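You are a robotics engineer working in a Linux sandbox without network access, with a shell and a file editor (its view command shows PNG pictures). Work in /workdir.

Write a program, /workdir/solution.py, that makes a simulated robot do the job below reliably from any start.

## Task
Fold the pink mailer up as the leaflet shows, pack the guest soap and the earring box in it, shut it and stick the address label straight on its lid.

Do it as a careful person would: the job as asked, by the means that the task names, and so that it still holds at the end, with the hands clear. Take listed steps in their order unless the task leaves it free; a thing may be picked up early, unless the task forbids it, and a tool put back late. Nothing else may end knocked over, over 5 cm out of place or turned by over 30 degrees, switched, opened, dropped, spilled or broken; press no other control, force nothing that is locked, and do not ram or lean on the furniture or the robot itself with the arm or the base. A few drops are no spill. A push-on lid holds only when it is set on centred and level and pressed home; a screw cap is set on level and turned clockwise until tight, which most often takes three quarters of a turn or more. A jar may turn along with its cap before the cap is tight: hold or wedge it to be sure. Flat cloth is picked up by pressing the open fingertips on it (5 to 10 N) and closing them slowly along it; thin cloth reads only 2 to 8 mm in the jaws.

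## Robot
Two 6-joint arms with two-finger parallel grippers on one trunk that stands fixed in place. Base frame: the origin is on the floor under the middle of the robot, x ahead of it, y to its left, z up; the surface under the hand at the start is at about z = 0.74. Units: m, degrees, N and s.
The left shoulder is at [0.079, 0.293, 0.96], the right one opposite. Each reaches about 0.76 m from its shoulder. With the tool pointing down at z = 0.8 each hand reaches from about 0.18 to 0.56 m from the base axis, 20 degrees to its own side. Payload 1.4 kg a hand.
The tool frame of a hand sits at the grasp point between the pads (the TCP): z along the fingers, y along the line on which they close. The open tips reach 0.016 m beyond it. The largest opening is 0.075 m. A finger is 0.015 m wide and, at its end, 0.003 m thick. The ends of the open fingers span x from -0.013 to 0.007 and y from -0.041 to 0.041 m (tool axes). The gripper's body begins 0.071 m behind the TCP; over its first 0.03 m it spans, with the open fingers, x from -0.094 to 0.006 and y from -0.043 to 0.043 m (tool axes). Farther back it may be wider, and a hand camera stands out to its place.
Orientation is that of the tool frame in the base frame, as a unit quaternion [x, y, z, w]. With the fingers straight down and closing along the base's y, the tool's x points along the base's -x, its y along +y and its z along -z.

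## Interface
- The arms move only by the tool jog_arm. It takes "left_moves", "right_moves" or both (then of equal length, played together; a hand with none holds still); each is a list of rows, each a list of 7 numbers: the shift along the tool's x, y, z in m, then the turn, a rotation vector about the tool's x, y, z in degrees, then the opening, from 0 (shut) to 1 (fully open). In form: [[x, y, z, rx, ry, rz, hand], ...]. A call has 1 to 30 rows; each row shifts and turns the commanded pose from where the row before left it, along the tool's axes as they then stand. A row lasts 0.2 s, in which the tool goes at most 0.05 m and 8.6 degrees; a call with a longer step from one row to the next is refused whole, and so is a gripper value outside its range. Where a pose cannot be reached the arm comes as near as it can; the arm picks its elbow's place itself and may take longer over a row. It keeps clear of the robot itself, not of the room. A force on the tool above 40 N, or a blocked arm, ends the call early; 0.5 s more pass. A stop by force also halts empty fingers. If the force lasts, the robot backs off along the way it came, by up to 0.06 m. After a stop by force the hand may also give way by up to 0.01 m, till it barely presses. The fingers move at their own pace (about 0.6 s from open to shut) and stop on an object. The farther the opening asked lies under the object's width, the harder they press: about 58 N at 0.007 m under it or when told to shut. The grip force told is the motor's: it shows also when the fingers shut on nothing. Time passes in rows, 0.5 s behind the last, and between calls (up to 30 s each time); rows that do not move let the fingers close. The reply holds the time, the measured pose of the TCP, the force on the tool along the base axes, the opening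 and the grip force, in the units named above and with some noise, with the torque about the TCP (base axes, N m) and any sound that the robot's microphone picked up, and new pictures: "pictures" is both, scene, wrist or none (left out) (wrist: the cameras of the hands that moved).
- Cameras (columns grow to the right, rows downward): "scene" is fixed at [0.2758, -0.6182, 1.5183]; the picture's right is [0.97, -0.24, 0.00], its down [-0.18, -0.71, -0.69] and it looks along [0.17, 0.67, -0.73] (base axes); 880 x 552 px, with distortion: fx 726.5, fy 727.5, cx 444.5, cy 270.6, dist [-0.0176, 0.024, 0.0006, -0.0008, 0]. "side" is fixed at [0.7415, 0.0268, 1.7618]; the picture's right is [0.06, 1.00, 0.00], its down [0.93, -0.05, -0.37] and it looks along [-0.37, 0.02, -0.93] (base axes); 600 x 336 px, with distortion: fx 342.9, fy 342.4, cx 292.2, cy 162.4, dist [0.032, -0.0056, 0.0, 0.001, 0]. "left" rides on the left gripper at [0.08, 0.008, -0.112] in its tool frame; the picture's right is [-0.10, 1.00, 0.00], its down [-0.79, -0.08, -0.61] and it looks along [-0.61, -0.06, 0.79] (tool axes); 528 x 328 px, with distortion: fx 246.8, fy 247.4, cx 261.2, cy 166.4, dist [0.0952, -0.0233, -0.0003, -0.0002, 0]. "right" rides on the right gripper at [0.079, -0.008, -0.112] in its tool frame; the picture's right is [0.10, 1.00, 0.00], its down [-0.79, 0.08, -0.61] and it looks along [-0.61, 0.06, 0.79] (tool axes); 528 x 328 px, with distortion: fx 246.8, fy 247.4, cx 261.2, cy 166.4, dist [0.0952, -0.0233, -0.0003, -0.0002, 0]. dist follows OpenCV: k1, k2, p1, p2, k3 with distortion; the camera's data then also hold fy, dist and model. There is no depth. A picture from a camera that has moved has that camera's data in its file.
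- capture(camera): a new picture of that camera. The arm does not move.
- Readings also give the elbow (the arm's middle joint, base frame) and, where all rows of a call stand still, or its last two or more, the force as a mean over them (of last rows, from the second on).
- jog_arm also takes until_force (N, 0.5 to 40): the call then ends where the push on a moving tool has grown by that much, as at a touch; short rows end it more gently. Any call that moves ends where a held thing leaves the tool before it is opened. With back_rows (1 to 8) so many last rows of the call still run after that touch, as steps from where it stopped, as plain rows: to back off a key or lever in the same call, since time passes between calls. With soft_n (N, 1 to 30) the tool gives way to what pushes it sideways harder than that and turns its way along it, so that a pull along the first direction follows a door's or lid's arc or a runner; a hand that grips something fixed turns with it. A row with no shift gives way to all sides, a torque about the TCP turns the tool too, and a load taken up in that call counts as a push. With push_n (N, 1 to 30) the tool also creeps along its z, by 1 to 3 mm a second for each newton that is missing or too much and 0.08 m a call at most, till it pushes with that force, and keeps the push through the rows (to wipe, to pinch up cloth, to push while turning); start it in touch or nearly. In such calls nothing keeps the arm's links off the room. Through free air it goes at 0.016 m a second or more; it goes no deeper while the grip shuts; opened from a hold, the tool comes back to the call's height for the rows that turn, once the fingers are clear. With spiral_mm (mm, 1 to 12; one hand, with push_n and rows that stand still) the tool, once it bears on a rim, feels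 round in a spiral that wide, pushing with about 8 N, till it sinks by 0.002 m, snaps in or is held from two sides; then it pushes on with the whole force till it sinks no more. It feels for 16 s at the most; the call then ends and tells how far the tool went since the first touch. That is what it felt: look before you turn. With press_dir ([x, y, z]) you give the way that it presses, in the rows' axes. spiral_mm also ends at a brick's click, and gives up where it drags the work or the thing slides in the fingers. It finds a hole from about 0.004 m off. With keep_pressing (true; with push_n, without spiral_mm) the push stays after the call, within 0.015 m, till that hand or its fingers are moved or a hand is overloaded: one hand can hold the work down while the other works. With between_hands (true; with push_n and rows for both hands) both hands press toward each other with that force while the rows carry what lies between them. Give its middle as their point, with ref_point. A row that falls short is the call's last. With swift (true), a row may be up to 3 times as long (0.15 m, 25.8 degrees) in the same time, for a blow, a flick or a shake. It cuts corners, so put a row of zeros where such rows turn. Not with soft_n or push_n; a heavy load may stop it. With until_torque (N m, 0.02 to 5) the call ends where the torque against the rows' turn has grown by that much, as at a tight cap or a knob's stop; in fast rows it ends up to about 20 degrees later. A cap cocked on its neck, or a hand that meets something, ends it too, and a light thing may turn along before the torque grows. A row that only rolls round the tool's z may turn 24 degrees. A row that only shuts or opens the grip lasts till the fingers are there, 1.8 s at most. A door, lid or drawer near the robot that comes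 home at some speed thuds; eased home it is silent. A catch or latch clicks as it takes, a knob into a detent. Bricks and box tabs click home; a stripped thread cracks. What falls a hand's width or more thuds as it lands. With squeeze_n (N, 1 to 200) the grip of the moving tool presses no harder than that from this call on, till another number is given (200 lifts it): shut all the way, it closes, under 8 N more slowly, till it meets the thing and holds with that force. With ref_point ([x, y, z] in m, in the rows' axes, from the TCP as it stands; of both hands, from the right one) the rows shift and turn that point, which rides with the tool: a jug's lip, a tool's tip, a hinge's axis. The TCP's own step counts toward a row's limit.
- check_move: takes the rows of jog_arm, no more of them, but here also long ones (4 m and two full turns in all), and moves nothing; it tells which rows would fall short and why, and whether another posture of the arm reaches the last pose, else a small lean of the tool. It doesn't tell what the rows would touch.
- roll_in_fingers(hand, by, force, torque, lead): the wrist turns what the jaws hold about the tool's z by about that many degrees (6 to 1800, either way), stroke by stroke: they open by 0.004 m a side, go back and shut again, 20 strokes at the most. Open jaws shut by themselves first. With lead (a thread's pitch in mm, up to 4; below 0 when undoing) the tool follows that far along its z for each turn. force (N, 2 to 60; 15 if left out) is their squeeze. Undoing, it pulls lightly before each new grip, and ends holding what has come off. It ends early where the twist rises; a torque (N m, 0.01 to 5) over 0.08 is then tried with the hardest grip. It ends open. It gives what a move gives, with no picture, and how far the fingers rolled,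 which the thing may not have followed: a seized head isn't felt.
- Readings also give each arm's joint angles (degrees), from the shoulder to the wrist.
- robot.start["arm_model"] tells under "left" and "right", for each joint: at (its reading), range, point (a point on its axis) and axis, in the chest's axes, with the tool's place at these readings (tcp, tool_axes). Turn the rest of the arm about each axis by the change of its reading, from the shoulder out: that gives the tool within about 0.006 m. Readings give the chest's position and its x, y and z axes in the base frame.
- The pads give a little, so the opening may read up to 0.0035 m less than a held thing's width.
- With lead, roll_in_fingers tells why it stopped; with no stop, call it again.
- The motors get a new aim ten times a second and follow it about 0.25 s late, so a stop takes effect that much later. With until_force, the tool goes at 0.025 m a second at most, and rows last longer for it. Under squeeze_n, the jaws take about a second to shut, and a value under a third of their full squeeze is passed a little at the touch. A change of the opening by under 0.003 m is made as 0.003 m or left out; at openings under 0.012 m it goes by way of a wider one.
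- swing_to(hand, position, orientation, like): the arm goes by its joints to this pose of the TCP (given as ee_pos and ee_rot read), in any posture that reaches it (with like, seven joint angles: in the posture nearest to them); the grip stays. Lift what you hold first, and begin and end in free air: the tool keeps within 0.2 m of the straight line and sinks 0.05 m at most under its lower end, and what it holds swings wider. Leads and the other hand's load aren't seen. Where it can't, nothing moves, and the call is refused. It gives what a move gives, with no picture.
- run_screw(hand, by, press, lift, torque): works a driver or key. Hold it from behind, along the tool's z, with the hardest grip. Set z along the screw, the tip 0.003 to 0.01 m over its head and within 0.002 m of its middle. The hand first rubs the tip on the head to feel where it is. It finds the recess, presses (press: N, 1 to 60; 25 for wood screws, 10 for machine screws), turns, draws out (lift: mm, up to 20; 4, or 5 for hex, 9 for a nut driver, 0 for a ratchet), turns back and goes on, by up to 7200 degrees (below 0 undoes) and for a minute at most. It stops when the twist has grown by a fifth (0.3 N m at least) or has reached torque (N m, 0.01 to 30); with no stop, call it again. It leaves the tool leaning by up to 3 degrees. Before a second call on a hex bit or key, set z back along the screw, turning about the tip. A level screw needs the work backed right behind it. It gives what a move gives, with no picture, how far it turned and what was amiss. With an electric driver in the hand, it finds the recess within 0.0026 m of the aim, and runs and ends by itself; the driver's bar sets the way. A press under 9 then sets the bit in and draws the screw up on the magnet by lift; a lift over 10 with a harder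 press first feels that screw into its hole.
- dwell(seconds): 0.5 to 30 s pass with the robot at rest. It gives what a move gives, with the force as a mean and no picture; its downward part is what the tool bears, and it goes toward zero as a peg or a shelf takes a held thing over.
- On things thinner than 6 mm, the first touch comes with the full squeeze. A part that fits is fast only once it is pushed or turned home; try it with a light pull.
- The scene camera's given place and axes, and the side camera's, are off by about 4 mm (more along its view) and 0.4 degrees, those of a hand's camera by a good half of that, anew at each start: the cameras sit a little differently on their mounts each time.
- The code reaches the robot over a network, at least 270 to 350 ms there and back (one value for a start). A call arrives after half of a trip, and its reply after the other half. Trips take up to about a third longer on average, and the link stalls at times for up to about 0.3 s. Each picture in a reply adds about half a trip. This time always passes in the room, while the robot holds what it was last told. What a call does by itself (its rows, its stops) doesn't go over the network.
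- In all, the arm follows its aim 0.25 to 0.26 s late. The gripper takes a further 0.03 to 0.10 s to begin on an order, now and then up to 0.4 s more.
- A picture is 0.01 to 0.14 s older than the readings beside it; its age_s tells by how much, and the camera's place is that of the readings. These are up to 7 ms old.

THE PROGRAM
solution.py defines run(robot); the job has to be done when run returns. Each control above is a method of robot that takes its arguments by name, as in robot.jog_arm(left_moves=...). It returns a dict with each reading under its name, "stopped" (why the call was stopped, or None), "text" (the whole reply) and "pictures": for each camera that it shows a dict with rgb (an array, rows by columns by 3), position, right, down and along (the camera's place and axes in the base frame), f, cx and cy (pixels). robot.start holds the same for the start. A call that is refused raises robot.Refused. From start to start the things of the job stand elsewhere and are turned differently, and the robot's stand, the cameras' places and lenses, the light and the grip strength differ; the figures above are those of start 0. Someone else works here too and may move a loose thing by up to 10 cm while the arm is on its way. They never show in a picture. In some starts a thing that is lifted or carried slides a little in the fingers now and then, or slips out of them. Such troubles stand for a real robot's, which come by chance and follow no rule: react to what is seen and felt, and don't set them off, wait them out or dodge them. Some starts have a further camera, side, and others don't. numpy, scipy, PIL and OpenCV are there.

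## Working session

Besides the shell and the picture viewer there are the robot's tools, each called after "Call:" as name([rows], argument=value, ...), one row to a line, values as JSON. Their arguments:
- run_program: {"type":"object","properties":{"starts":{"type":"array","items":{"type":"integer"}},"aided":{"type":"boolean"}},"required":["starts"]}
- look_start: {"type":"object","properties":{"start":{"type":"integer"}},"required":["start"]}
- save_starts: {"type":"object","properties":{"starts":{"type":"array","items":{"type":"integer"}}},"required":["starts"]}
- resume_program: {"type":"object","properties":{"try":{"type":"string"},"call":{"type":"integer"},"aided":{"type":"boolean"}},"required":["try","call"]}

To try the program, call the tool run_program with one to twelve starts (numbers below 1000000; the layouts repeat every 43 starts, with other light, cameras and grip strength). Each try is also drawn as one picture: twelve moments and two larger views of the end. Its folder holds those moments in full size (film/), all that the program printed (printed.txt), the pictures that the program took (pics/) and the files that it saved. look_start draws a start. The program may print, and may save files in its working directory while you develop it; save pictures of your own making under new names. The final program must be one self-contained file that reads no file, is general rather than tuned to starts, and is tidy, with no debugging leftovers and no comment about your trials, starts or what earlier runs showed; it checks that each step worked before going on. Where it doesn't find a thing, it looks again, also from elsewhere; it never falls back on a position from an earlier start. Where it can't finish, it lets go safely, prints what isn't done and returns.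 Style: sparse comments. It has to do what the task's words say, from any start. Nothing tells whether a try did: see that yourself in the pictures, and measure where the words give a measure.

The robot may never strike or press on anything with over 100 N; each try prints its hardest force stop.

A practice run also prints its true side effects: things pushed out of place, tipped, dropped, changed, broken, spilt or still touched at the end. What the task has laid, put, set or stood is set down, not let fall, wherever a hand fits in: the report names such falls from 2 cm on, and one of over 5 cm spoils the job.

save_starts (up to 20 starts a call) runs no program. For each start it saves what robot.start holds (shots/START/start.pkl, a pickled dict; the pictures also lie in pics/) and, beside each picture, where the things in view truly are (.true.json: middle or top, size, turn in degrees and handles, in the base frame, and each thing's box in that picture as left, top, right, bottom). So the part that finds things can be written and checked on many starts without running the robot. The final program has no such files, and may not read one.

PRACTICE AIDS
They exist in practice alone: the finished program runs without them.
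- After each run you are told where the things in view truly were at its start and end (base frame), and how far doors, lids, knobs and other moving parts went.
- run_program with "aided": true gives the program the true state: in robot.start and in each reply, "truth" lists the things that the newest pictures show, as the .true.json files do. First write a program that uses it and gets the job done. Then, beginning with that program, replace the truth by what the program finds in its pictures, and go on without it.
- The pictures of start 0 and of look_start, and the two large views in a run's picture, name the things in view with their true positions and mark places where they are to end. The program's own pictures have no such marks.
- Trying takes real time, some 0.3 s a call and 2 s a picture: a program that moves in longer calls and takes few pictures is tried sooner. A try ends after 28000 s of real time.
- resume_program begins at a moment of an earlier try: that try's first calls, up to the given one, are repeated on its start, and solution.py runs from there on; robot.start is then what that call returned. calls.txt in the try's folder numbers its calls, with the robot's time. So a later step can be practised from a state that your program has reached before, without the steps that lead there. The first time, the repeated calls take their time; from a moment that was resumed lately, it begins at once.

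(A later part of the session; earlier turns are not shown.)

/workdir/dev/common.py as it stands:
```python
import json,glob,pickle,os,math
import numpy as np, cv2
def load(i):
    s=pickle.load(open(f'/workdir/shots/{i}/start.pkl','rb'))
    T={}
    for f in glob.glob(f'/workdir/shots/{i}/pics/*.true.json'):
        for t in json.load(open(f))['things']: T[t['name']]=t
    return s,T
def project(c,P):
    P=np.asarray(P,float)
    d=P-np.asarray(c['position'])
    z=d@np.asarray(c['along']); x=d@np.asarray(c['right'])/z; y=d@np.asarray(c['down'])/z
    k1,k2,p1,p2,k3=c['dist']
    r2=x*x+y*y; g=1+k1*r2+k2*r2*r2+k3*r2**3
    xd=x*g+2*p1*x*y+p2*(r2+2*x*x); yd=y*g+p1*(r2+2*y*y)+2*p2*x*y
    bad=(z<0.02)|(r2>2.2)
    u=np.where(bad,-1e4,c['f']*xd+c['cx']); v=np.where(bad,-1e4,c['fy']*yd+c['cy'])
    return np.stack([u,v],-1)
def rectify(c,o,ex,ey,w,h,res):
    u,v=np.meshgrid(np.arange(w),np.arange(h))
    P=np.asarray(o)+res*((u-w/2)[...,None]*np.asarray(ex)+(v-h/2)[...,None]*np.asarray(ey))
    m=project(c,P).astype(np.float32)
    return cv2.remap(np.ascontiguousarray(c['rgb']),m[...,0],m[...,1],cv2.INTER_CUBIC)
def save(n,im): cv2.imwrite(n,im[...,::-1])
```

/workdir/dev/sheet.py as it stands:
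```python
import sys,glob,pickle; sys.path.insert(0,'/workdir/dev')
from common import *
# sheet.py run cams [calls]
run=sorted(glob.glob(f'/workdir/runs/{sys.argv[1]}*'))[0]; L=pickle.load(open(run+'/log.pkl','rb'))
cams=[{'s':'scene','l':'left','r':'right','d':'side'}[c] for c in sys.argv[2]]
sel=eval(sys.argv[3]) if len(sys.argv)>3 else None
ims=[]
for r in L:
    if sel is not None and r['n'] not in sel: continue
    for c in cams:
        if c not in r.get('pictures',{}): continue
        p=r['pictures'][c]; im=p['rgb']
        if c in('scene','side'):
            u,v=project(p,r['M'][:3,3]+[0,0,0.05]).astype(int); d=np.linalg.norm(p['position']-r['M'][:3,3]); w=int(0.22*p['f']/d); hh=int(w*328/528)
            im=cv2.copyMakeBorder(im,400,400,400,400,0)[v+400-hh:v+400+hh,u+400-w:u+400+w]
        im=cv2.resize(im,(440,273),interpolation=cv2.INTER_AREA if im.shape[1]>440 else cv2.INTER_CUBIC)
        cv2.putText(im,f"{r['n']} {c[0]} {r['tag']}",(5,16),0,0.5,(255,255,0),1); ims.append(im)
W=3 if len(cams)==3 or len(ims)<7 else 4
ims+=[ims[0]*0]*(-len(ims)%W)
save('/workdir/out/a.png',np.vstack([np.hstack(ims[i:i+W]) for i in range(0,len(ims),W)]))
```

Call:
run_program(starts=[20], aided=true)

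```text
start 20: the program ran to its end; ended at 34 s after 13 calls; force stops 2, the hardest at 72 N; side effects: order mailer right side is still touched; picture: runs/016_start20/film.png
truly, at the start (base frame, m): pink mailer middle [0.438, 0.045, 0.741], turned -86.0 degrees; guest soap middle [0.679, 0.22, 0.749], turned 51.0 degrees; pink mailer inside top [0.442, 0.046, 0.743], turned -86.0 degrees; earring box middle [0.375, 0.306, 0.749], turned -77.0 degrees; address label middle [0.61, -0.24, 0.815], turned -64.0 degrees; pink mailer right front ear middle [0.365, -0.073, 0.741], turned to -0.0 degrees (shut 90.0, open 0.0); pink mailer front wall middle [0.356, 0.04, 0.741], turned to 0.0 degrees (shut 90.0, open 0.0); pink mailer left front ear middle [0.349, 0.152, 0.741], turned to -0.0 degrees (shut 90.0, open 0.0); pink mailer left inner wall middle [0.424, 0.236, 0.741], turned to -0.0 degrees (shut 90.0, open 0.0); pink mailer left wall top middle [0.426, 0.203, 0.741], turned to -0.0 degrees (shut 90.0, open 0.0); pink mailer left outer wall middle [0.429, 0.169, 0.741], turned to -0.0 degrees (shut 90.0, open 0.0); pink mailer right outer wall middle [0.446, -0.078, 0.741], turned to -0.0 degrees (shut 90.0, open 0.0); pink mailer right wall top middle [0.449, -0.112, 0.741], turned to -0.0 degrees (shut 90.0, open 0.0); pink mailer right inner wall middle [0.451, -0.145, 0.741], turned to -0.0 degrees (shut 90.0, open 0.0); pink mailer left back ear middle [0.51, 0.163, 0.741], turned to 0.0 degrees (shut 90.0, open 0.0); pink mailer right back ear middle [0.526, -0.061, 0.741], turned to 0.0 degrees (shut 90.0, open 0.0)
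truly, at the end (base frame, m): pink mailer middle [0.447, 0.037, 0.741], turned -86.0 degrees; guest soap middle [0.679, 0.22, 0.749], turned 51.0 degrees; pink mailer inside top [0.451, 0.037, 0.743], turned -86.0 degrees; earring box middle [0.375, 0.306, 0.749], turned -77.0 degrees; address label middle [0.61, -0.24, 0.815], turned -64.0 degrees; pink mailer right outer wall middle [0.455, -0.087, 0.741], turned to -0.0 degrees (shut 90.0, open 0.0); pink mailer right wall top middle [0.457, -0.121, 0.742], turned to 0.2 degrees (shut 90.0, open 0.0); pink mailer right inner wall middle [0.459, -0.153, 0.742], turned to -0.0 degrees (shut 90.0, open 0.0); pink mailer right back ear middle [0.535, -0.07, 0.742], turned to 0.2 degrees (shut 90.0, open 0.0); pink mailer right front ear middle [0.374, -0.08, 0.742], turned to 0.1 degrees (shut 90.0, open 0.0); pink mailer front wall middle [0.366, 0.032, 0.742], turned to 0.0 degrees (shut 90.0, open 0.0); pink mailer left front ear middle [0.36, 0.144, 0.742], turned to 0.1 degrees (shut 90.0, open 0.0); pink mailer left outer wall middle [0.439, 0.161, 0.742], turned to 0.0 degrees (shut 90.0, open 0.0); pink mailer back wall middle [0.529, 0.042, 0.742], turned to 0.0 degrees (shut 90.0, open 0.0); pink mailer right lid wing middle [0.616, -0.057, 0.742], turned to 0.0 degrees (shut 90.0, open 0.0); pink mailer left wall top middle [0.437, 0.195, 0.742], turned to 0.0 degrees (shut 90.0, open 0.0)
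truly, parts that move: pink mailer right front ear turns from 90 (shut) to 0 (open) degrees: -0 at the start, -0 to 0.1 on the way, 0.1 at the end; pink mailer front wall turns from 90 (shut) to 0 (open) degrees: 0 at the start, 0 to 0 on the way, 0 at the end; pink mailer left front ear turns from 90 (shut) to 0 (open) degrees: -0 at the start, -0 to 0.1 on the way, 0.1 at the end; pink mailer left inner wall turns from 90 (shut) to 0 (open) degrees: -0 at the start, -0 to -0 on the way, -0 at the end; pink mailer left wall top turns from 90 (shut) to 0 (open) degrees: -0 at the start, -0 to -0 on the way, 0 at the end; pink mailer left outer wall turns from 90 (shut) to 0 (open) degrees: -0 at the start, -0 to -0 on the way, 0 at the end; pink mailer right outer wall turns from 90 (shut) to 0 (open) degrees: -0 at the start, -0 to -0 on the way, -0 at the end; pink mailer right wall top turns from 90 (shut) to 0 (open) degrees: -0 at the start, -0 to 0.2 on the way, 0.2 at the end
```

```bash
cd /workdir && R=$(ls runs | tail -1); cat runs/$R/log.txt; python3 dev/sheet.py $R s
```

```text
1  l [ -62.  -126.3   92.5] F[-3.1 -4.4  1.2] w30.4 r [127.8  20.9  89.1] F[ 2.4 -4.7 -0.4] w0.0 
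2 tohold l [ -61.5 -125.2   91.7] F[-2.5 -1.4  0.4] w30.4 r [127.5  18.1   9.7] F[1.1 0.2 1.4] w0.0 
3 keep l [ -61.4 -125.1   91.6] F[-1.8 -2.   0.5] w30.4 r [124.6  19.3   2.2] F[ 3.7 -1.  11.4] w0.0 
4 near l [ -60.3 -103.5    5.9] F[ 0.6 -0.1  2. ] w30.4 r [124.4  19.2   2.2] F[ 4.5  1.1 12.5] w0.0 
STOP touch stopped in row 4 (left hand): the force on the tool changed by as much as was asked; the comman
5 touch l [ -59.9 -103.4    4.5] F[-0.1 -1.3  2.4] w30.4 r [124.4  19.3   2.2] F[ 4.3 -0.2 13.6] w0.0 
6 push l [-60.2 -92.3   4.5] F[-2.6 -4.2  2.6] w30.4 r [124.4  19.3   2.2] F[ 3.5  0.4 13.5] w0.0 
7 arc l [-57.9 -56.4  60.3] F[-3.8 -5.   0.1] w30.4 r [125.3  19.2   2.2] F[ 4.1  1.2 13.1] w0.0 M[0.438, 0.046, 0.742] -86.0 t0 
8 rel l [ -61.1 -102.6   66.3] F[ 3.4  3.5 -0.9] w30.4 r [125.3  19.2   2.2] F[ 4.8  0.6 12.8] w0.0 M[0.438, 0.046, 0.742] -86.0 t0 
UNREACH left [-50, -130, 40] -90 0 -45 0.0242 [ 33.2  67.   59.1  88.   64.7 -61.8]
UNREACH left [-50, -125, 8] -90 0 -50 0.069 [ 32.   79.7  43.7  88.   63.2 -65. ]
STOP low stopped in row 8 (left hand): the force on the tool passed its limit at 72 N (the readings are 
9 low l [-28.6 -96.5  -0.6] F[4.1 5.2 5.9] w0.0 r [124.   24.    3.9] F[-0.8  0.6  1.4] w0.0 M[0.437, 0.044, 0.741] -86.0 t0 
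UNREACH left [-50, np.float64(-99.03286729959538), np.float64(8.180308846083141)] -90 0 -50 0.1823 [ 30.5  88.5  22.   88.   64.3 -66.1]
UNREACH left [-50, np.float64(-87.87306695894642), np.float64(22.499999999999996)] -90 0 -50 0.1992 [ 29.7  84.1  22.   88.   64.8 -66.7]
UNREACH left [-50, np.float64(-70.5), np.float64(34.40896534380867)] -90 0 -45 0.1884 [ 29.3  81.7  22.   88.   67.1 -65. ]
UNREACH left [-50, np.float64(-51.5), np.float64(37.5)] -90 0 -35 0.1105 [ 29.6  86.5  11.   88.   71.5 -61.4]
STOP 90 stopped in row 5 (left hand): the force on the tool passed its limit at 43 N (the readings are 
10 90 l [-26.2 -91.4  -0.8] F[0.1 0.6 5.6] w0.0 r [118.8  16.1   4.1] F[1.3 1.  1. ] w0.0 M[0.447, 0.037, 0.741] -86.0 t0 
UNREACH left [-50, np.float64(-32.50000000000001), np.float64(34.408965343808674)] -90 0 -25 0.0257 [ 30.3  74.7  33.7  88.   76.2 -58.3]
11 160 l [-55.5 -19.9  13. ] F[ 3.1  5.6 -1.4] w0.0 r [118.6  16.1   4.1] F[0.6 1.2 0.8] w0.0 M[0.447, 0.037, 0.741] -86.0 t0 
12 180 l [-52.6 -13.6  -1.2] F[-4.2 -5.8  4.8] w0.0 r [118.5  16.1   4.1] F[0.5 1.1 1.6] w0.0 M[0.447, 0.037, 0.741] -86.0 t0 
13 rel l [-52.5 -94.9  75. ] F[ 2.5  5.1 -0.3] w0.0 r [118.4  15.9   4.1] F[0.6 1.  0.6] w0.0 M[0.447, 0.037, 0.741] -86.0 t0 
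258.7342793941498
```

```bash
cd /workdir; ls; cat dev/lib.py; cat dev/exp.py; cat solution.py
```

```text
dev
out
pics
runs
shots
solution.py
start0
import numpy as np, cv2, pickle, os, re
from scipy.spatial.transform import Rotation as Rot, Slerp
A=np.array
def rot(v): return Rot.from_rotvec(np.radians(v)).as_matrix()
def rv(R): return np.degrees(Rot.from_matrix(R).as_rotvec())
def T_(p,R):
    T=np.eye(4); T[:3,:3]=R; T[:3,3]=p; return T
def inv(T): return T_(-T[:3,:3].T@T[:3,3],T[:3,:3].T)
DOWN=np.diag([-1.,1,-1])
def down(yaw=0,pitch=0,roll=0):
    "yaw: heading of the body side; pitch>0: fingers point to the body side; roll about the heading"
    return rot([0,0,yaw])@rot([0,-pitch,0])@rot([roll,0,0])@DOWN
def meas(r,h): return T_(r[h+'_ee_pos'],Rot.from_quat(r[h+'_ee_rot']).as_matrix())
def lerp(Ta,Tb,s):
    return T_(Ta[:3,3]+(Tb[:3,3]-Ta[:3,3])*s,Ta[:3,:3]@rot(rv(Ta[:3,:3].T@Tb[:3,:3])*s))
H=('left','right')
class Bot:
    def __init__(s,robot,state=None):
        s.rb=robot; s.r=robot.start; s.n=0; s.log=[]
        s.cmd={h:meas(s.r,h) for h in H}; s.grip={h:min(1,s.r[h+'_width']/0.075) for h in H}
        s.f=open('log.txt','w')
    def say(s,*a): print(*a,file=s.f,flush=True)
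    def note(s,r,tag=''):
        s.n+=1; s.r=r
        s.log.append(dict(r,tag=tag,cmd={h:s.cmd[h].copy() for h in H},grip=dict(s.grip)))
    def dump(s): pickle.dump(s.log,open('log.pkl','wb'))
    def rows(s,h,Ts,gs):
        out=[];c=s.cmd[h]
        for T,g in zip(Ts,gs):
            d=inv(c)@T; out.append([*map(float,d[:3,3]),*map(float,rv(d[:3,:3])),float(g)]); c=T
        return out
    def play(s,paths,grips=None,tag='',**kw):
        grips=grips or {}
        n=max(len(p) for p in paths.values())
        for h in paths: paths[h]=list(paths[h])+[paths[h][-1]]*(n-len(paths[h]))
        for k in range(0,n,30):
            a={}
            for h,p in paths.items():
                g=grips.get(h,s.grip[h]); g=list(g) if np.ndim(g) else [g]*n
                a[h+'_moves']=s.rows(h,p[k:k+30],g[k:k+30]); s.grip[h]=g[k:k+30][-1]
            k2=dict(kw)
            if k+30<n: k2['pictures']='none'
            k2.setdefault('pictures','none')
            r=s.rb.jog_arm(**a,**k2)
            if r['stopped']:
                s.say('STOP',tag,r['stopped'][:95])
                m=re.search(r'row (\d+)',r['text'][r['text'].find('stopped'):]); i=int(m.group(1))-1 if m else 0
                for h,p in paths.items():
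                    seq=[s.cmd[h]]+p[k:k+30]; Ta,Tb=seq[i],seq[i+1]
                    d=Tb[:3,3]-Ta[:3,3]; u=(meas(r,h)[:3,3]-Ta[:3,3])@d/max(d@d,1e-12)
                    s.cmd[h]=T_(Ta[:3,3]+d*u,lerp(Ta,Tb,np.clip(u,0,1))[:3,:3])
                if 'now the measured' in r['stopped']: s.cmd={h:meas(r,h) for h in H}
                s.note(r,tag); return r
            for h,p in paths.items(): s.cmd[h]=p[k:k+30][-1]
            for key in r:
                if 'short' in key: s.say('SHORT',tag,key,r[key])
            s.note(r,tag)
        return r
    def go(s,left=None,right=None,gl=None,gr=None,step=0.04,turn=8,hold=0,**kw):
        W={h:(w if isinstance(w,list) else [w]) for h,w in (('left',left),('right',right)) if w is not None}
        G={h:g for h,g in (('left',gl),('right',gr)) if g is not None}
        for h in G: W.setdefault(h,[s.cmd[h]])
        m=max(len(w) for w in W.values()); P={h:[] for h in W}; cur={h:s.cmd[h] for h in W}
        for j in range(m):
            tg={h:w[min(j,len(w)-1)] for h,w in W.items()}
            n=max(max(1,int(np.ceil(max(np.linalg.norm(tg[h][:3,3]-cur[h][:3,3])/step,np.linalg.norm(rv(cur[h][:3,:3].T@tg[h][:3,:3]))/turn)-1e-6))) for h in W)
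            for h in W: P[h]+=[lerp(cur[h],tg[h],(i+1)/n) for i in range(n)]
            cur=tg
        for h in P: P[h]+=[P[h][-1]]*hold
        return s.play(P,G,**kw)
    def cap(s,cam,tag=''):
        r=s.rb.capture(camera=cam); s.n+=1
        s.log.append(dict(r,tag=tag,cmd={h:s.cmd[h].copy() for h in H},grip=dict(s.grip)))
        return r
import sys; sys.path.insert(0,'/workdir/dev')
from kin import *
import common, glob
np.set_printoptions(suppress=True,linewidth=200,precision=1)
OFF={20:{'left':[-0.7,1.8,-2.3,2.5,-0.2,-3.5],'right':[-0.3,-1.5,2.8,-3.6,-1.9,-1.7]}}
TIP=A([-0.002,0,0.016])
class X(Bot):
    def __init__(s,robot,start,resume=None):
        super().__init__(robot)
        st,T=common.load(start)
        s.K={h:Kin(st['arm_model'][h]) for h in H}; s.off={h:A(OFF[start][h]) for h in H}; s.T=T; s.base=0
        if resume:
            L=pickle.load(open(glob.glob(f'/workdir/runs/{resume[0]}*/log.pkl')[0],'rb'))
            e=[e for e in L if e['n']==resume[1]][0]; s.cmd=e['cmd']; s.grip=e['grip']; s.n=resume[1]; s.T=e['T']
        s.upd(s.r)
    def upd(s,r):
        s.T=dict(s.T); s.fresh=set()
        for t in r.get('truth',[]): s.T[t['name']]=t; s.fresh.add(t['name'])
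        m=s.T['pink mailer']; s.M=T_([*m['centre'][:2],0.74],rot([0,0,m['yaw']]))
    def note(s,r,tag=''):
        super().note(r,tag); s.upd(r); s.log[-1].update(n=s.n,T=s.T,M=s.M)
        s.say(s.n,tag,*[f"{h[0]} {s.tip(h)} F{s.M[:3,:3].T@A(r.get(h+'_mean force',r[h+'_contact_force']))} w{r[h+'_width']*1000:.1f}" for h in H],s.angles() if r.get('pictures') else '')
    def angles(s):
        m=s.T['pink mailer']
        return f"M{m['centre']} {m['yaw']} t{m['tilt']} "+' '.join(''.join(w[0] for w in n.split()[2:])+f"={s.T[n]['now']:.0f}" for n in sorted(s.fresh) if 'now' in s.T[n] and abs(s.T[n]['now'])>0.5)
    def q(s,h): return A(s.r[h+'_joint angles'])[J]
    def true(s,h):
        K=s.K[h];q=s.q(h); return K.fk(q+s.off[h])@inv(K.fk(q))@meas(s.r,h)
    def tip(s,h):
        T=inv(s.M)@s.true(h); return (T[:3,3]+T[:3,:3]@TIP)*1000
    def P(s,h,p,yaw=0,pitch=0,roll=0,tip=TIP,M=None):
        "tip at p (mm, mailer frame); yaw 0: body toward the lid"
        M=s.M if M is None else M
        R=M[:3,:3]@down(yaw+90,pitch,roll); T=T_(M[:3,3]+M[:3,:3]@(A(p)/1000)-R@tip,R)
        K=s.K[h]; q,e=K.ik(T,s.q(h))
        if e>1e-3: s.say('UNREACH',h,p,yaw,pitch,roll,round(e,4),q)
        return K.fk(q-s.off[h])
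    def look(s,tag='look'):
        return s.play({h:[s.cmd[h]] for h in H},tag=tag,pictures='both')
    def shift(s,h,d,M=None):
        M=s.M if M is None else M
        return T_(s.cmd[h][:3,3]+M[:3,:3]@(A(d)/1000),s.cmd[h][:3,:3])
    def peek(s,tag='peek',cam='side'):
        r=s.rb.capture(camera=cam); r={**s.r,**r}; s.note(r,tag)
    def hold(s,h,p,n=12,**k):
        s.go(**{h:[s.P(h,[p[0],p[1],35],**k),s.P(h,[p[0],p[1],8],**k)]},step=0.03,tag='tohold')
        s.go(**{h:s.cmd[h]},hold=9,push_n=n,keep_pressing=True,tag='keep')
        s.cmd[h]=T_(meas(s.r,h)[:3,3],s.cmd[h][:3,:3])
    def unhold(s,h,dz=40):
        s.go(**{h:s.shift(h,[0,0,dz])},step=0.015,tag='unhold')
    def flick(s,h,edge,d,radius,top=60,**k):
        "edge: point on the edge (mm), d: unit push direction"
        d=A([*d,0.]); e=A([*edge,0.]); w=0.03
        M=s.M; R=down(k.get('yaw',0)+90,k.get('pitch',0),k.get('roll',0)); sg=-np.sign(R[:,1]@d)
        tip=A([-0.002,sg*(w/2+0.002),0.016]); L=lambda p:s.P(h,p,tip=tip,M=M,**k)
        s.go(**{h:[L(e-7*d+[0,0,45]),L(e-7*d+[0,0,8])],'g'+h[0]:w/0.075},step=0.03,hold=1,tag='near')
        s.go(**{h:L(e-7*d+[0,0,-10])},until_force=7,step=0.003,tag='touch')
        s.go(**{h:s.shift(h,14*d)},step=0.005,tag='push')
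        f=lambda a,z:s.shift(h,a*d+[0,0,z])
        s.play({h:[f(2,2),f(3,4)]+[f(3+radius*(1-np.cos(a)),4+radius*np.sin(a)) for a in np.radians(np.arange(4,top+1,4))]},tag='arc',pictures='wrist')
        s.go(**{h:s.shift(h,-45*d+[0,0,8])},step=0.02,tag='rel',pictures='wrist')
import sys,time; sys.path.insert(0,'/workdir/dev')
from exp import *
def run(robot):
    t=time.time()
    b=X(robot,20); P=b.P
    b.go(left=P('left',[-60,-125,90],yaw=-90,roll=-15),right=P('right',[125,20,90],roll=20),gl=0.4,gr=0)
    b.hold('right',[125,20],roll=20)
    b.flick('left',[-60,-112],[0,1],60,yaw=-90,roll=-15)
    L=lambda p,ro:P('left',p,yaw=-90,roll=ro)
    pol=lambda a,r:[-50,-51.5-r*np.cos(np.radians(a)),1.5+r*np.sin(np.radians(a))]
    b.go(left=[L([-50,-130,40],-45),L([-50,-125,8],-50)],gl=0,step=0.02,tag='low',pictures='both')
    b.go(left=[L(pol(a,r),ro) for a,r,ro in((8,48,-50),(30,42,-50),(60,38,-45),(90,36,-35))],step=0.008,tag='90',pictures='both')
    b.go(left=[L(pol(a,r),ro) for a,r,ro in((120,38,-25),(145,40,-15),(160,42,-10))],step=0.008,tag='160',pictures='both')
    b.go(left=L(pol(185,42),-10),step=0.003,until_force=8,tag='180',pictures='both')
    b.go(left=[L(pol(a,r),ro) for a,r,ro in((150,42,-10),(120,45,-20),(90,50,-20),(60,55,-20),(60,90,-20))],step=0.01,tag='rel',pictures='both')
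    b.dump(); b.say(time.time()-t)
```

```bash
cd /workdir; cat dev/kin.py dev/common.py dev/outl.py dev/wfit.py dev/sheet.py; ls runs; ls start0/pics
```

```text
from lib import *
J=[0,1,3,4,5,6]
class Kin:
    def __init__(s,m,chest=(0,0,0.96)):
        s.at=A(m['at'])[J]; s.pt=A(m['point'])[J]+chest; s.ax=A(m['axis'])[J]; s.ax/=np.linalg.norm(s.ax,axis=1)[:,None]
        s.T0=T_(A(m['tcp'])+chest,Rot.from_matrix(A(m['tool_axes']).T).as_matrix()); s.rng=A(m['range'])[J]
    def fk(s,q,full=False):
        T=np.eye(4);P=[];X=[]
        for i in range(6):
            P.append(T[:3,:3]@s.pt[i]+T[:3,3]);X.append(T[:3,:3]@s.ax[i])
            R=rot(s.ax[i]*(q[i]-s.at[i])); T=T@T_(s.pt[i]-R@s.pt[i],R)
        return (T@s.T0,A(P),A(X)) if full else T@s.T0
    def ik(s,T,q0=None):
        q=A(s.at if q0 is None else q0,float)
        for it in range(60):
            C,P,X=s.fk(q,True); e=np.r_[T[:3,3]-C[:3,3],0.2*np.radians(rv(T[:3,:3]@C[:3,:3].T))]
            if np.linalg.norm(e)<1e-5: break
            Jm=np.c_[np.cross(X,C[:3,3]-P),0.2*X].T
            dq=np.degrees(np.linalg.solve(Jm.T@Jm+1e-5*np.eye(6),Jm.T@e)); dq*=min(1,20/abs(dq).max())
            q=np.clip(q+dq,s.rng[:,0],s.rng[:,1])
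        return q,np.linalg.norm(e)
    def grav(s,q):
        C,P,X=s.fk(q,True); com=[P[0],(P[1]+P[2])/2,(P[2]+P[3])/2,P[4],P[5],C[:3,3]+C[:3,:3]@[-0.04,0,-0.08]]; m=[0.1,1.2,0.9,0.45,0.4,0.7]
        return A([sum(X[i]@np.cross(com[k]-P[i],[0,0,-9.81*m[k]]) for k in range(i,6)) for i in range(6)])
import json,glob,pickle,os,math
import numpy as np, cv2
def load(i):
    s=pickle.load(open(f'/workdir/shots/{i}/start.pkl','rb'))
    T={}
    for f in glob.glob(f'/workdir/shots/{i}/pics/*.true.json'):
        for t in json.load(open(f))['things']: T[t['name']]=t
    return s,T
def project(c,P):
    P=np.asarray(P,float)
    d=P-np.asarray(c['position'])
    z=d@np.asarray(c['along']); x=d@np.asarray(c['right'])/z; y=d@np.asarray(c['down'])/z
    k1,k2,p1,p2,k3=c['dist']
    r2=x*x+y*y; g=1+k1*r2+k2*r2*r2+k3*r2**3
    xd=x*g+2*p1*x*y+p2*(r2+2*x*x); yd=y*g+p1*(r2+2*y*y)+2*p2*x*y
    bad=(z<0.02)|(r2>2.2)
    u=np.where(bad,-1e4,c['f']*xd+c['cx']); v=np.where(bad,-1e4,c['fy']*yd+c['cy'])
    return np.stack([u,v],-1)
def rectify(c,o,ex,ey,w,h,res):
    u,v=np.meshgrid(np.arange(w),np.arange(h))
    P=np.asarray(o)+res*((u-w/2)[...,None]*np.asarray(ex)+(v-h/2)[...,None]*np.asarray(ey))
    m=project(c,P).astype(np.float32)
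    return cv2.remap(np.ascontiguousarray(c['rgb']),m[...,0],m[...,1],cv2.INTER_CUBIC)
def save(n,im): cv2.imwrite(n,im[...,::-1])
import sys; sys.path.insert(0,'/workdir/dev')
from common import *
from lib import *
from scipy.ndimage import map_coordinates, gaussian_filter
HALF=[(0,-102),(6,-104),(9,-112),(90,-112),(114,-109),(139,-94),(139,-58),(135,-54),(93,-54),(93,-52),(157,-52),(157,-48),(221,-46),(221,46),(157,48),(157,52),(93,52),(93,54),(135,54),(139,58),(139,94),(114,109),(84,112),(84,114),(100,118),(120,133),(135,158),(135,188),(82,205),(82,212),(79,212),(79,250),(74,262),(62,267),(0,267)]
def outline(step=4):
    P=A(HALF+[(-x,y) for x,y in HALF[::-1][1:]],float); pts=[];tg=[]
    for a,b in zip(P[:-1],P[1:]):
        L=np.linalg.norm(b-a)
        if L<8: continue
        if abs(abs(a[1])-53)<2 and abs(abs(b[1])-53)<2: continue
        for s in np.arange(3,L-2,step): pts.append(a+(b-a)*s/L); tg.append((b-a)/L)
    pts=A(pts);tg=A(tg)
    return np.c_[pts/1000,np.zeros(len(pts))],np.c_[tg[:,1],-tg[:,0],np.zeros(len(pts))]
def pinkness(rgb):
    f=np.log(gaussian_filter(rgb.astype(float),(0.7,0.7,0))+12)
    return f[...,2]-f[...,1]
def fit(c,M,iters=(20,12,8,5,3,3,3),prior=None):
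    pk=pinkness(c['rgb']); br=c['rgb'].astype(float).mean(2); P,N=outline(); M0=M
    for w in iters:
        W=P@M[:3,:3].T+M[:3,3]; u=project(c,W); n=project(c,W+0.001*N@M[:3,:3].T)-u; n/=np.linalg.norm(n,axis=1)[:,None]+1e-9
        s=np.arange(-w-3,w+3.01,0.5); q=u[:,None]+n[:,None]*s[None,:,None]
        v=map_coordinates(pk,[q[...,1],q[...,0]],order=1,cval=np.nan); bb=map_coordinates(br,[q[...,1],q[...,0]],order=1,cval=np.nan)
        g=v[:,:-6]-v[:,6:]; g[(bb[:,:-6]<70)|(bb[:,6:]<60)]=0; g=np.nan_to_num(g)
        k=g.argmax(1); gm=g.max(1); ok=gm>0.2
        ww=np.clip(g-0.7*gm[:,None],0,None)*(abs(np.arange(g.shape[1])[None]-k[:,None])<6); d=(ww*s[3:-3]).sum(1)/(ww.sum(1)+1e-9)
        J=np.stack([((project(c,P@(M@T_(e[:3],rot(e[3:])))[:3,:3].T+(M@T_(e[:3],rot(e[3:])))[:3,3])-u)*n).sum(1) for e in np.eye(6)*[.001,.001,.001,.1,.1,.1]],1)
        x=np.zeros(6)
        for it in range(8):
            r=d-J@x; wt=ok/(1+(r/max(w/5,0.6))**2)
            x=np.linalg.solve(J.T@(J*wt[:,None])+np.eye(6)*0.01,J.T@(wt*d))
        M=M@T_(x[:3]*.001,rot(x[3:]*.1))
    return M,ok,(d-J@x)
def truthM(T):
    m=T['pink mailer']; c=A(m['centre']); num=den=0; a=np.radians(m['yaw'])
    K={'lid':(0,162.4),'left inner wall':(-190.8,0),'right inner wall':(190.8,0),'tuck flap':(0,239.1),'front wall':(0,-81.7),'back wall':(0,82.2),'left outer wall':(-124,0),'right outer wall':(124,0),'left wall top':(-157.8,0),'right wall top':(157.8,0)}
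    X=[(0,0)];Y=[c[:2]]
    for k,v in K.items():
        if 'pink mailer '+k in T: X.append(A(v)/1000);Y.append(T['pink mailer '+k]['centre'][:2])
    X=A(X)@[1,1j];Y=A(Y)@[1,1j]
    if len(X)>2: a=np.angle(((Y-Y.mean())*np.conj(X-X.mean())).sum())
    t=Y.mean()-np.exp(1j*a)*X.mean()
    return T_([t.real,t.imag,0.743],rot([0,0,np.degrees(a)]))
if __name__=='__main__':
    acc=[]
    for i in (0,5,7,10,20,22,23,26,34,38,41,21,4,12,33):
        s,T=load(i); c=s['pictures']['scene']; M0=truthM(T)
        M,ok,r=fit(c,M0,(10,6,3,3,3)); D=inv(M0)@M
        print(i,ok.sum(),np.round(D[:3,3]*1000,1),np.round(rv(D[:3,:3]),2),np.median(abs(r[ok])).round(2))
        acc.append(rectify(c,M[:3,3]+M[:3,1]*0.08,M[:3,0],-M[:3,1],1840,1600,0.00025))
        acc.append(acc[-1][:,::-1])
    im=np.median(A(acc),0).astype(np.uint8)
    np.save('out/avg.npy',im)
    im=im[:,880:].copy()
    for x in range(0,230,10):
        cv2.line(im,(40+x*4,0),(40+x*4,1600),(0,0,255) if x%50==0 else (120,120,200),1) if x%50==0 else None
    for y in range(-100,280,50): cv2.line(im,(0,800-(y-80)*4),(960,800-(y-80)*4),(0,0,255),1)
    for x,y in HALF: cv2.circle(im,(int(40+x*4),int(800-(y-80)*4)),2,(0,255,0),-1)
    save('out/a.png',im)
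import sys; sys.path.insert(0,'/workdir/dev')
from outl import *
def camT(c): return T_(c['position'],Rot.from_matrix(np.stack([c['right'],c['down'],c['along']],1)).as_matrix())
def coarse(c,M0):
    P,N=outline(); pk=gaussian_filter(pinkness(c['rgb']),1.5); br=c['rgb'].astype(float).mean(2); C=camT(c); best=[]
    for a in np.arange(-8,8.1,1.5):
      for b in np.arange(-8,8.1,1.5):
        for g in (-4,0,4):
          piv=C@T_([0,0,0.1],np.eye(3))
          M=piv@T_([0,0,0],rot([a,b,g]))@inv(piv)@M0
          for dx in (-.01,0,.01):
            for dy in (-.01,0,.01):
              if abs(a)>0.6 or abs(b)>0.6: continue
              pass
          u=project(c,(P-0.005*N)@M[:3,:3].T+M[:3,3]); v=project(c,(P+0.005*N)@M[:3,:3].T+M[:3,3])
          f=lambda im,u: map_coordinates(im,[u[:,1],u[:,0]],order=0,cval=np.nan)
          d=np.nan_to_num(np.clip(f(pk,u)-f(pk,v),-.4,.4))*(f(br,u)>70)*(f(br,v)>60)
          best.append((d.sum(),M))
    return max(best,key=lambda t:t[0])[1]
if __name__=='__main__':
  out=[]
  for run,st in (('006_start20',20),('006_start4',4)):
    L=pickle.load(open(f'runs/{run}/log.pkl','rb')); s,T=load(st); M0=truthM(T); ims=[]
    for r in L:
        if r['tag'] not in H: continue
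        h=r['tag']; c=r['pictures'][h]
        M,ok,res=fit(c,coarse(c,M0),(14,10,8,5,3,3,3))
        E=M0@inv(M); Tm=meas(r,h); Tt=E@Tm; D=inv(Tm)@Tt
        print(h,ok.sum(),np.median(abs(res[ok])).round(2),'dp',np.round((Tt[:3,3]-Tm[:3,3])*1000,1),'tool',np.round(D[:3,3]*1000,1),'rot',np.round(rv(D[:3,:3]),1),r[h+'_joint angles'])
        out.append((st,h,r[h+'_joint angles'],Tm,Tt,ok.sum(),np.median(abs(res[ok])),r['cmd'][h]))
        im=c['rgb'].copy(); P,N=outline()
        for u,o in zip(project(c,P@M[:3,:3].T+M[:3,3]),ok): cv2.circle(im,(int(round(u[0])),int(round(u[1]))),1,(0,255,0) if o else (255,0,0),-1)
        ims.append(im)
    save(f'out/a{st}.png',np.vstack([np.hstack(ims[i*3:i*3+3]) for i in (0,1,8,9)]))
  pickle.dump(out,open('out/wfit.pkl','wb'))
import sys,glob,pickle; sys.path.insert(0,'/workdir/dev')
from common import *
# sheet.py run cams [calls]
run=sorted(glob.glob(f'/workdir/runs/{sys.argv[1]}*'))[0]; L=pickle.load(open(run+'/log.pkl','rb'))
cams=[{'s':'scene','l':'left','r':'right','d':'side'}[c] for c in sys.argv[2]]
sel=eval(sys.argv[3]) if len(sys.argv)>3 else None
ims=[]
for r in L:
    if sel is not None and r['n'] not in sel: continue
    for c in cams:
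        if c not in r.get('pictures',{}): continue
        p=r['pictures'][c]; im=p['rgb']
        if c in('scene','side'):
            u,v=project(p,r['M'][:3,3]+[0,0,0.05]).astype(int); d=np.linalg.norm(p['position']-r['M'][:3,3]); w=int(0.22*p['f']/d); hh=int(w*328/528)
            im=cv2.copyMakeBorder(im,400,400,400,400,0)[v+400-hh:v+400+hh,u+400-w:u+400+w]
        im=cv2.resize(im,(440,273),interpolation=cv2.INTER_AREA if im.shape[1]>440 else cv2.INTER_CUBIC)
        cv2.putText(im,f"{r['n']} {c[0]} {r['tag']}",(5,16),0,0.5,(255,255,0),1); ims.append(im)
W=3 if len(cams)==3 or len(ims)<7 else 4
ims+=[ims[0]*0]*(-len(ims)%W)
save('/workdir/out/a.png',np.vstack([np.hstack(ims[i:i+W]) for i in range(0,len(ims),W)]))
004_start20
005_start1
006_start20
006_start4
007_start20
008_start20
009_start20
010_start20
011_start20
012_start20
013_start20
014_start20
015_start20
016_start20
000_left.json
000_left.png
000_right.json
000_right.png
000_scene.json
000_scene.png
000_side.json
000_side.png
```

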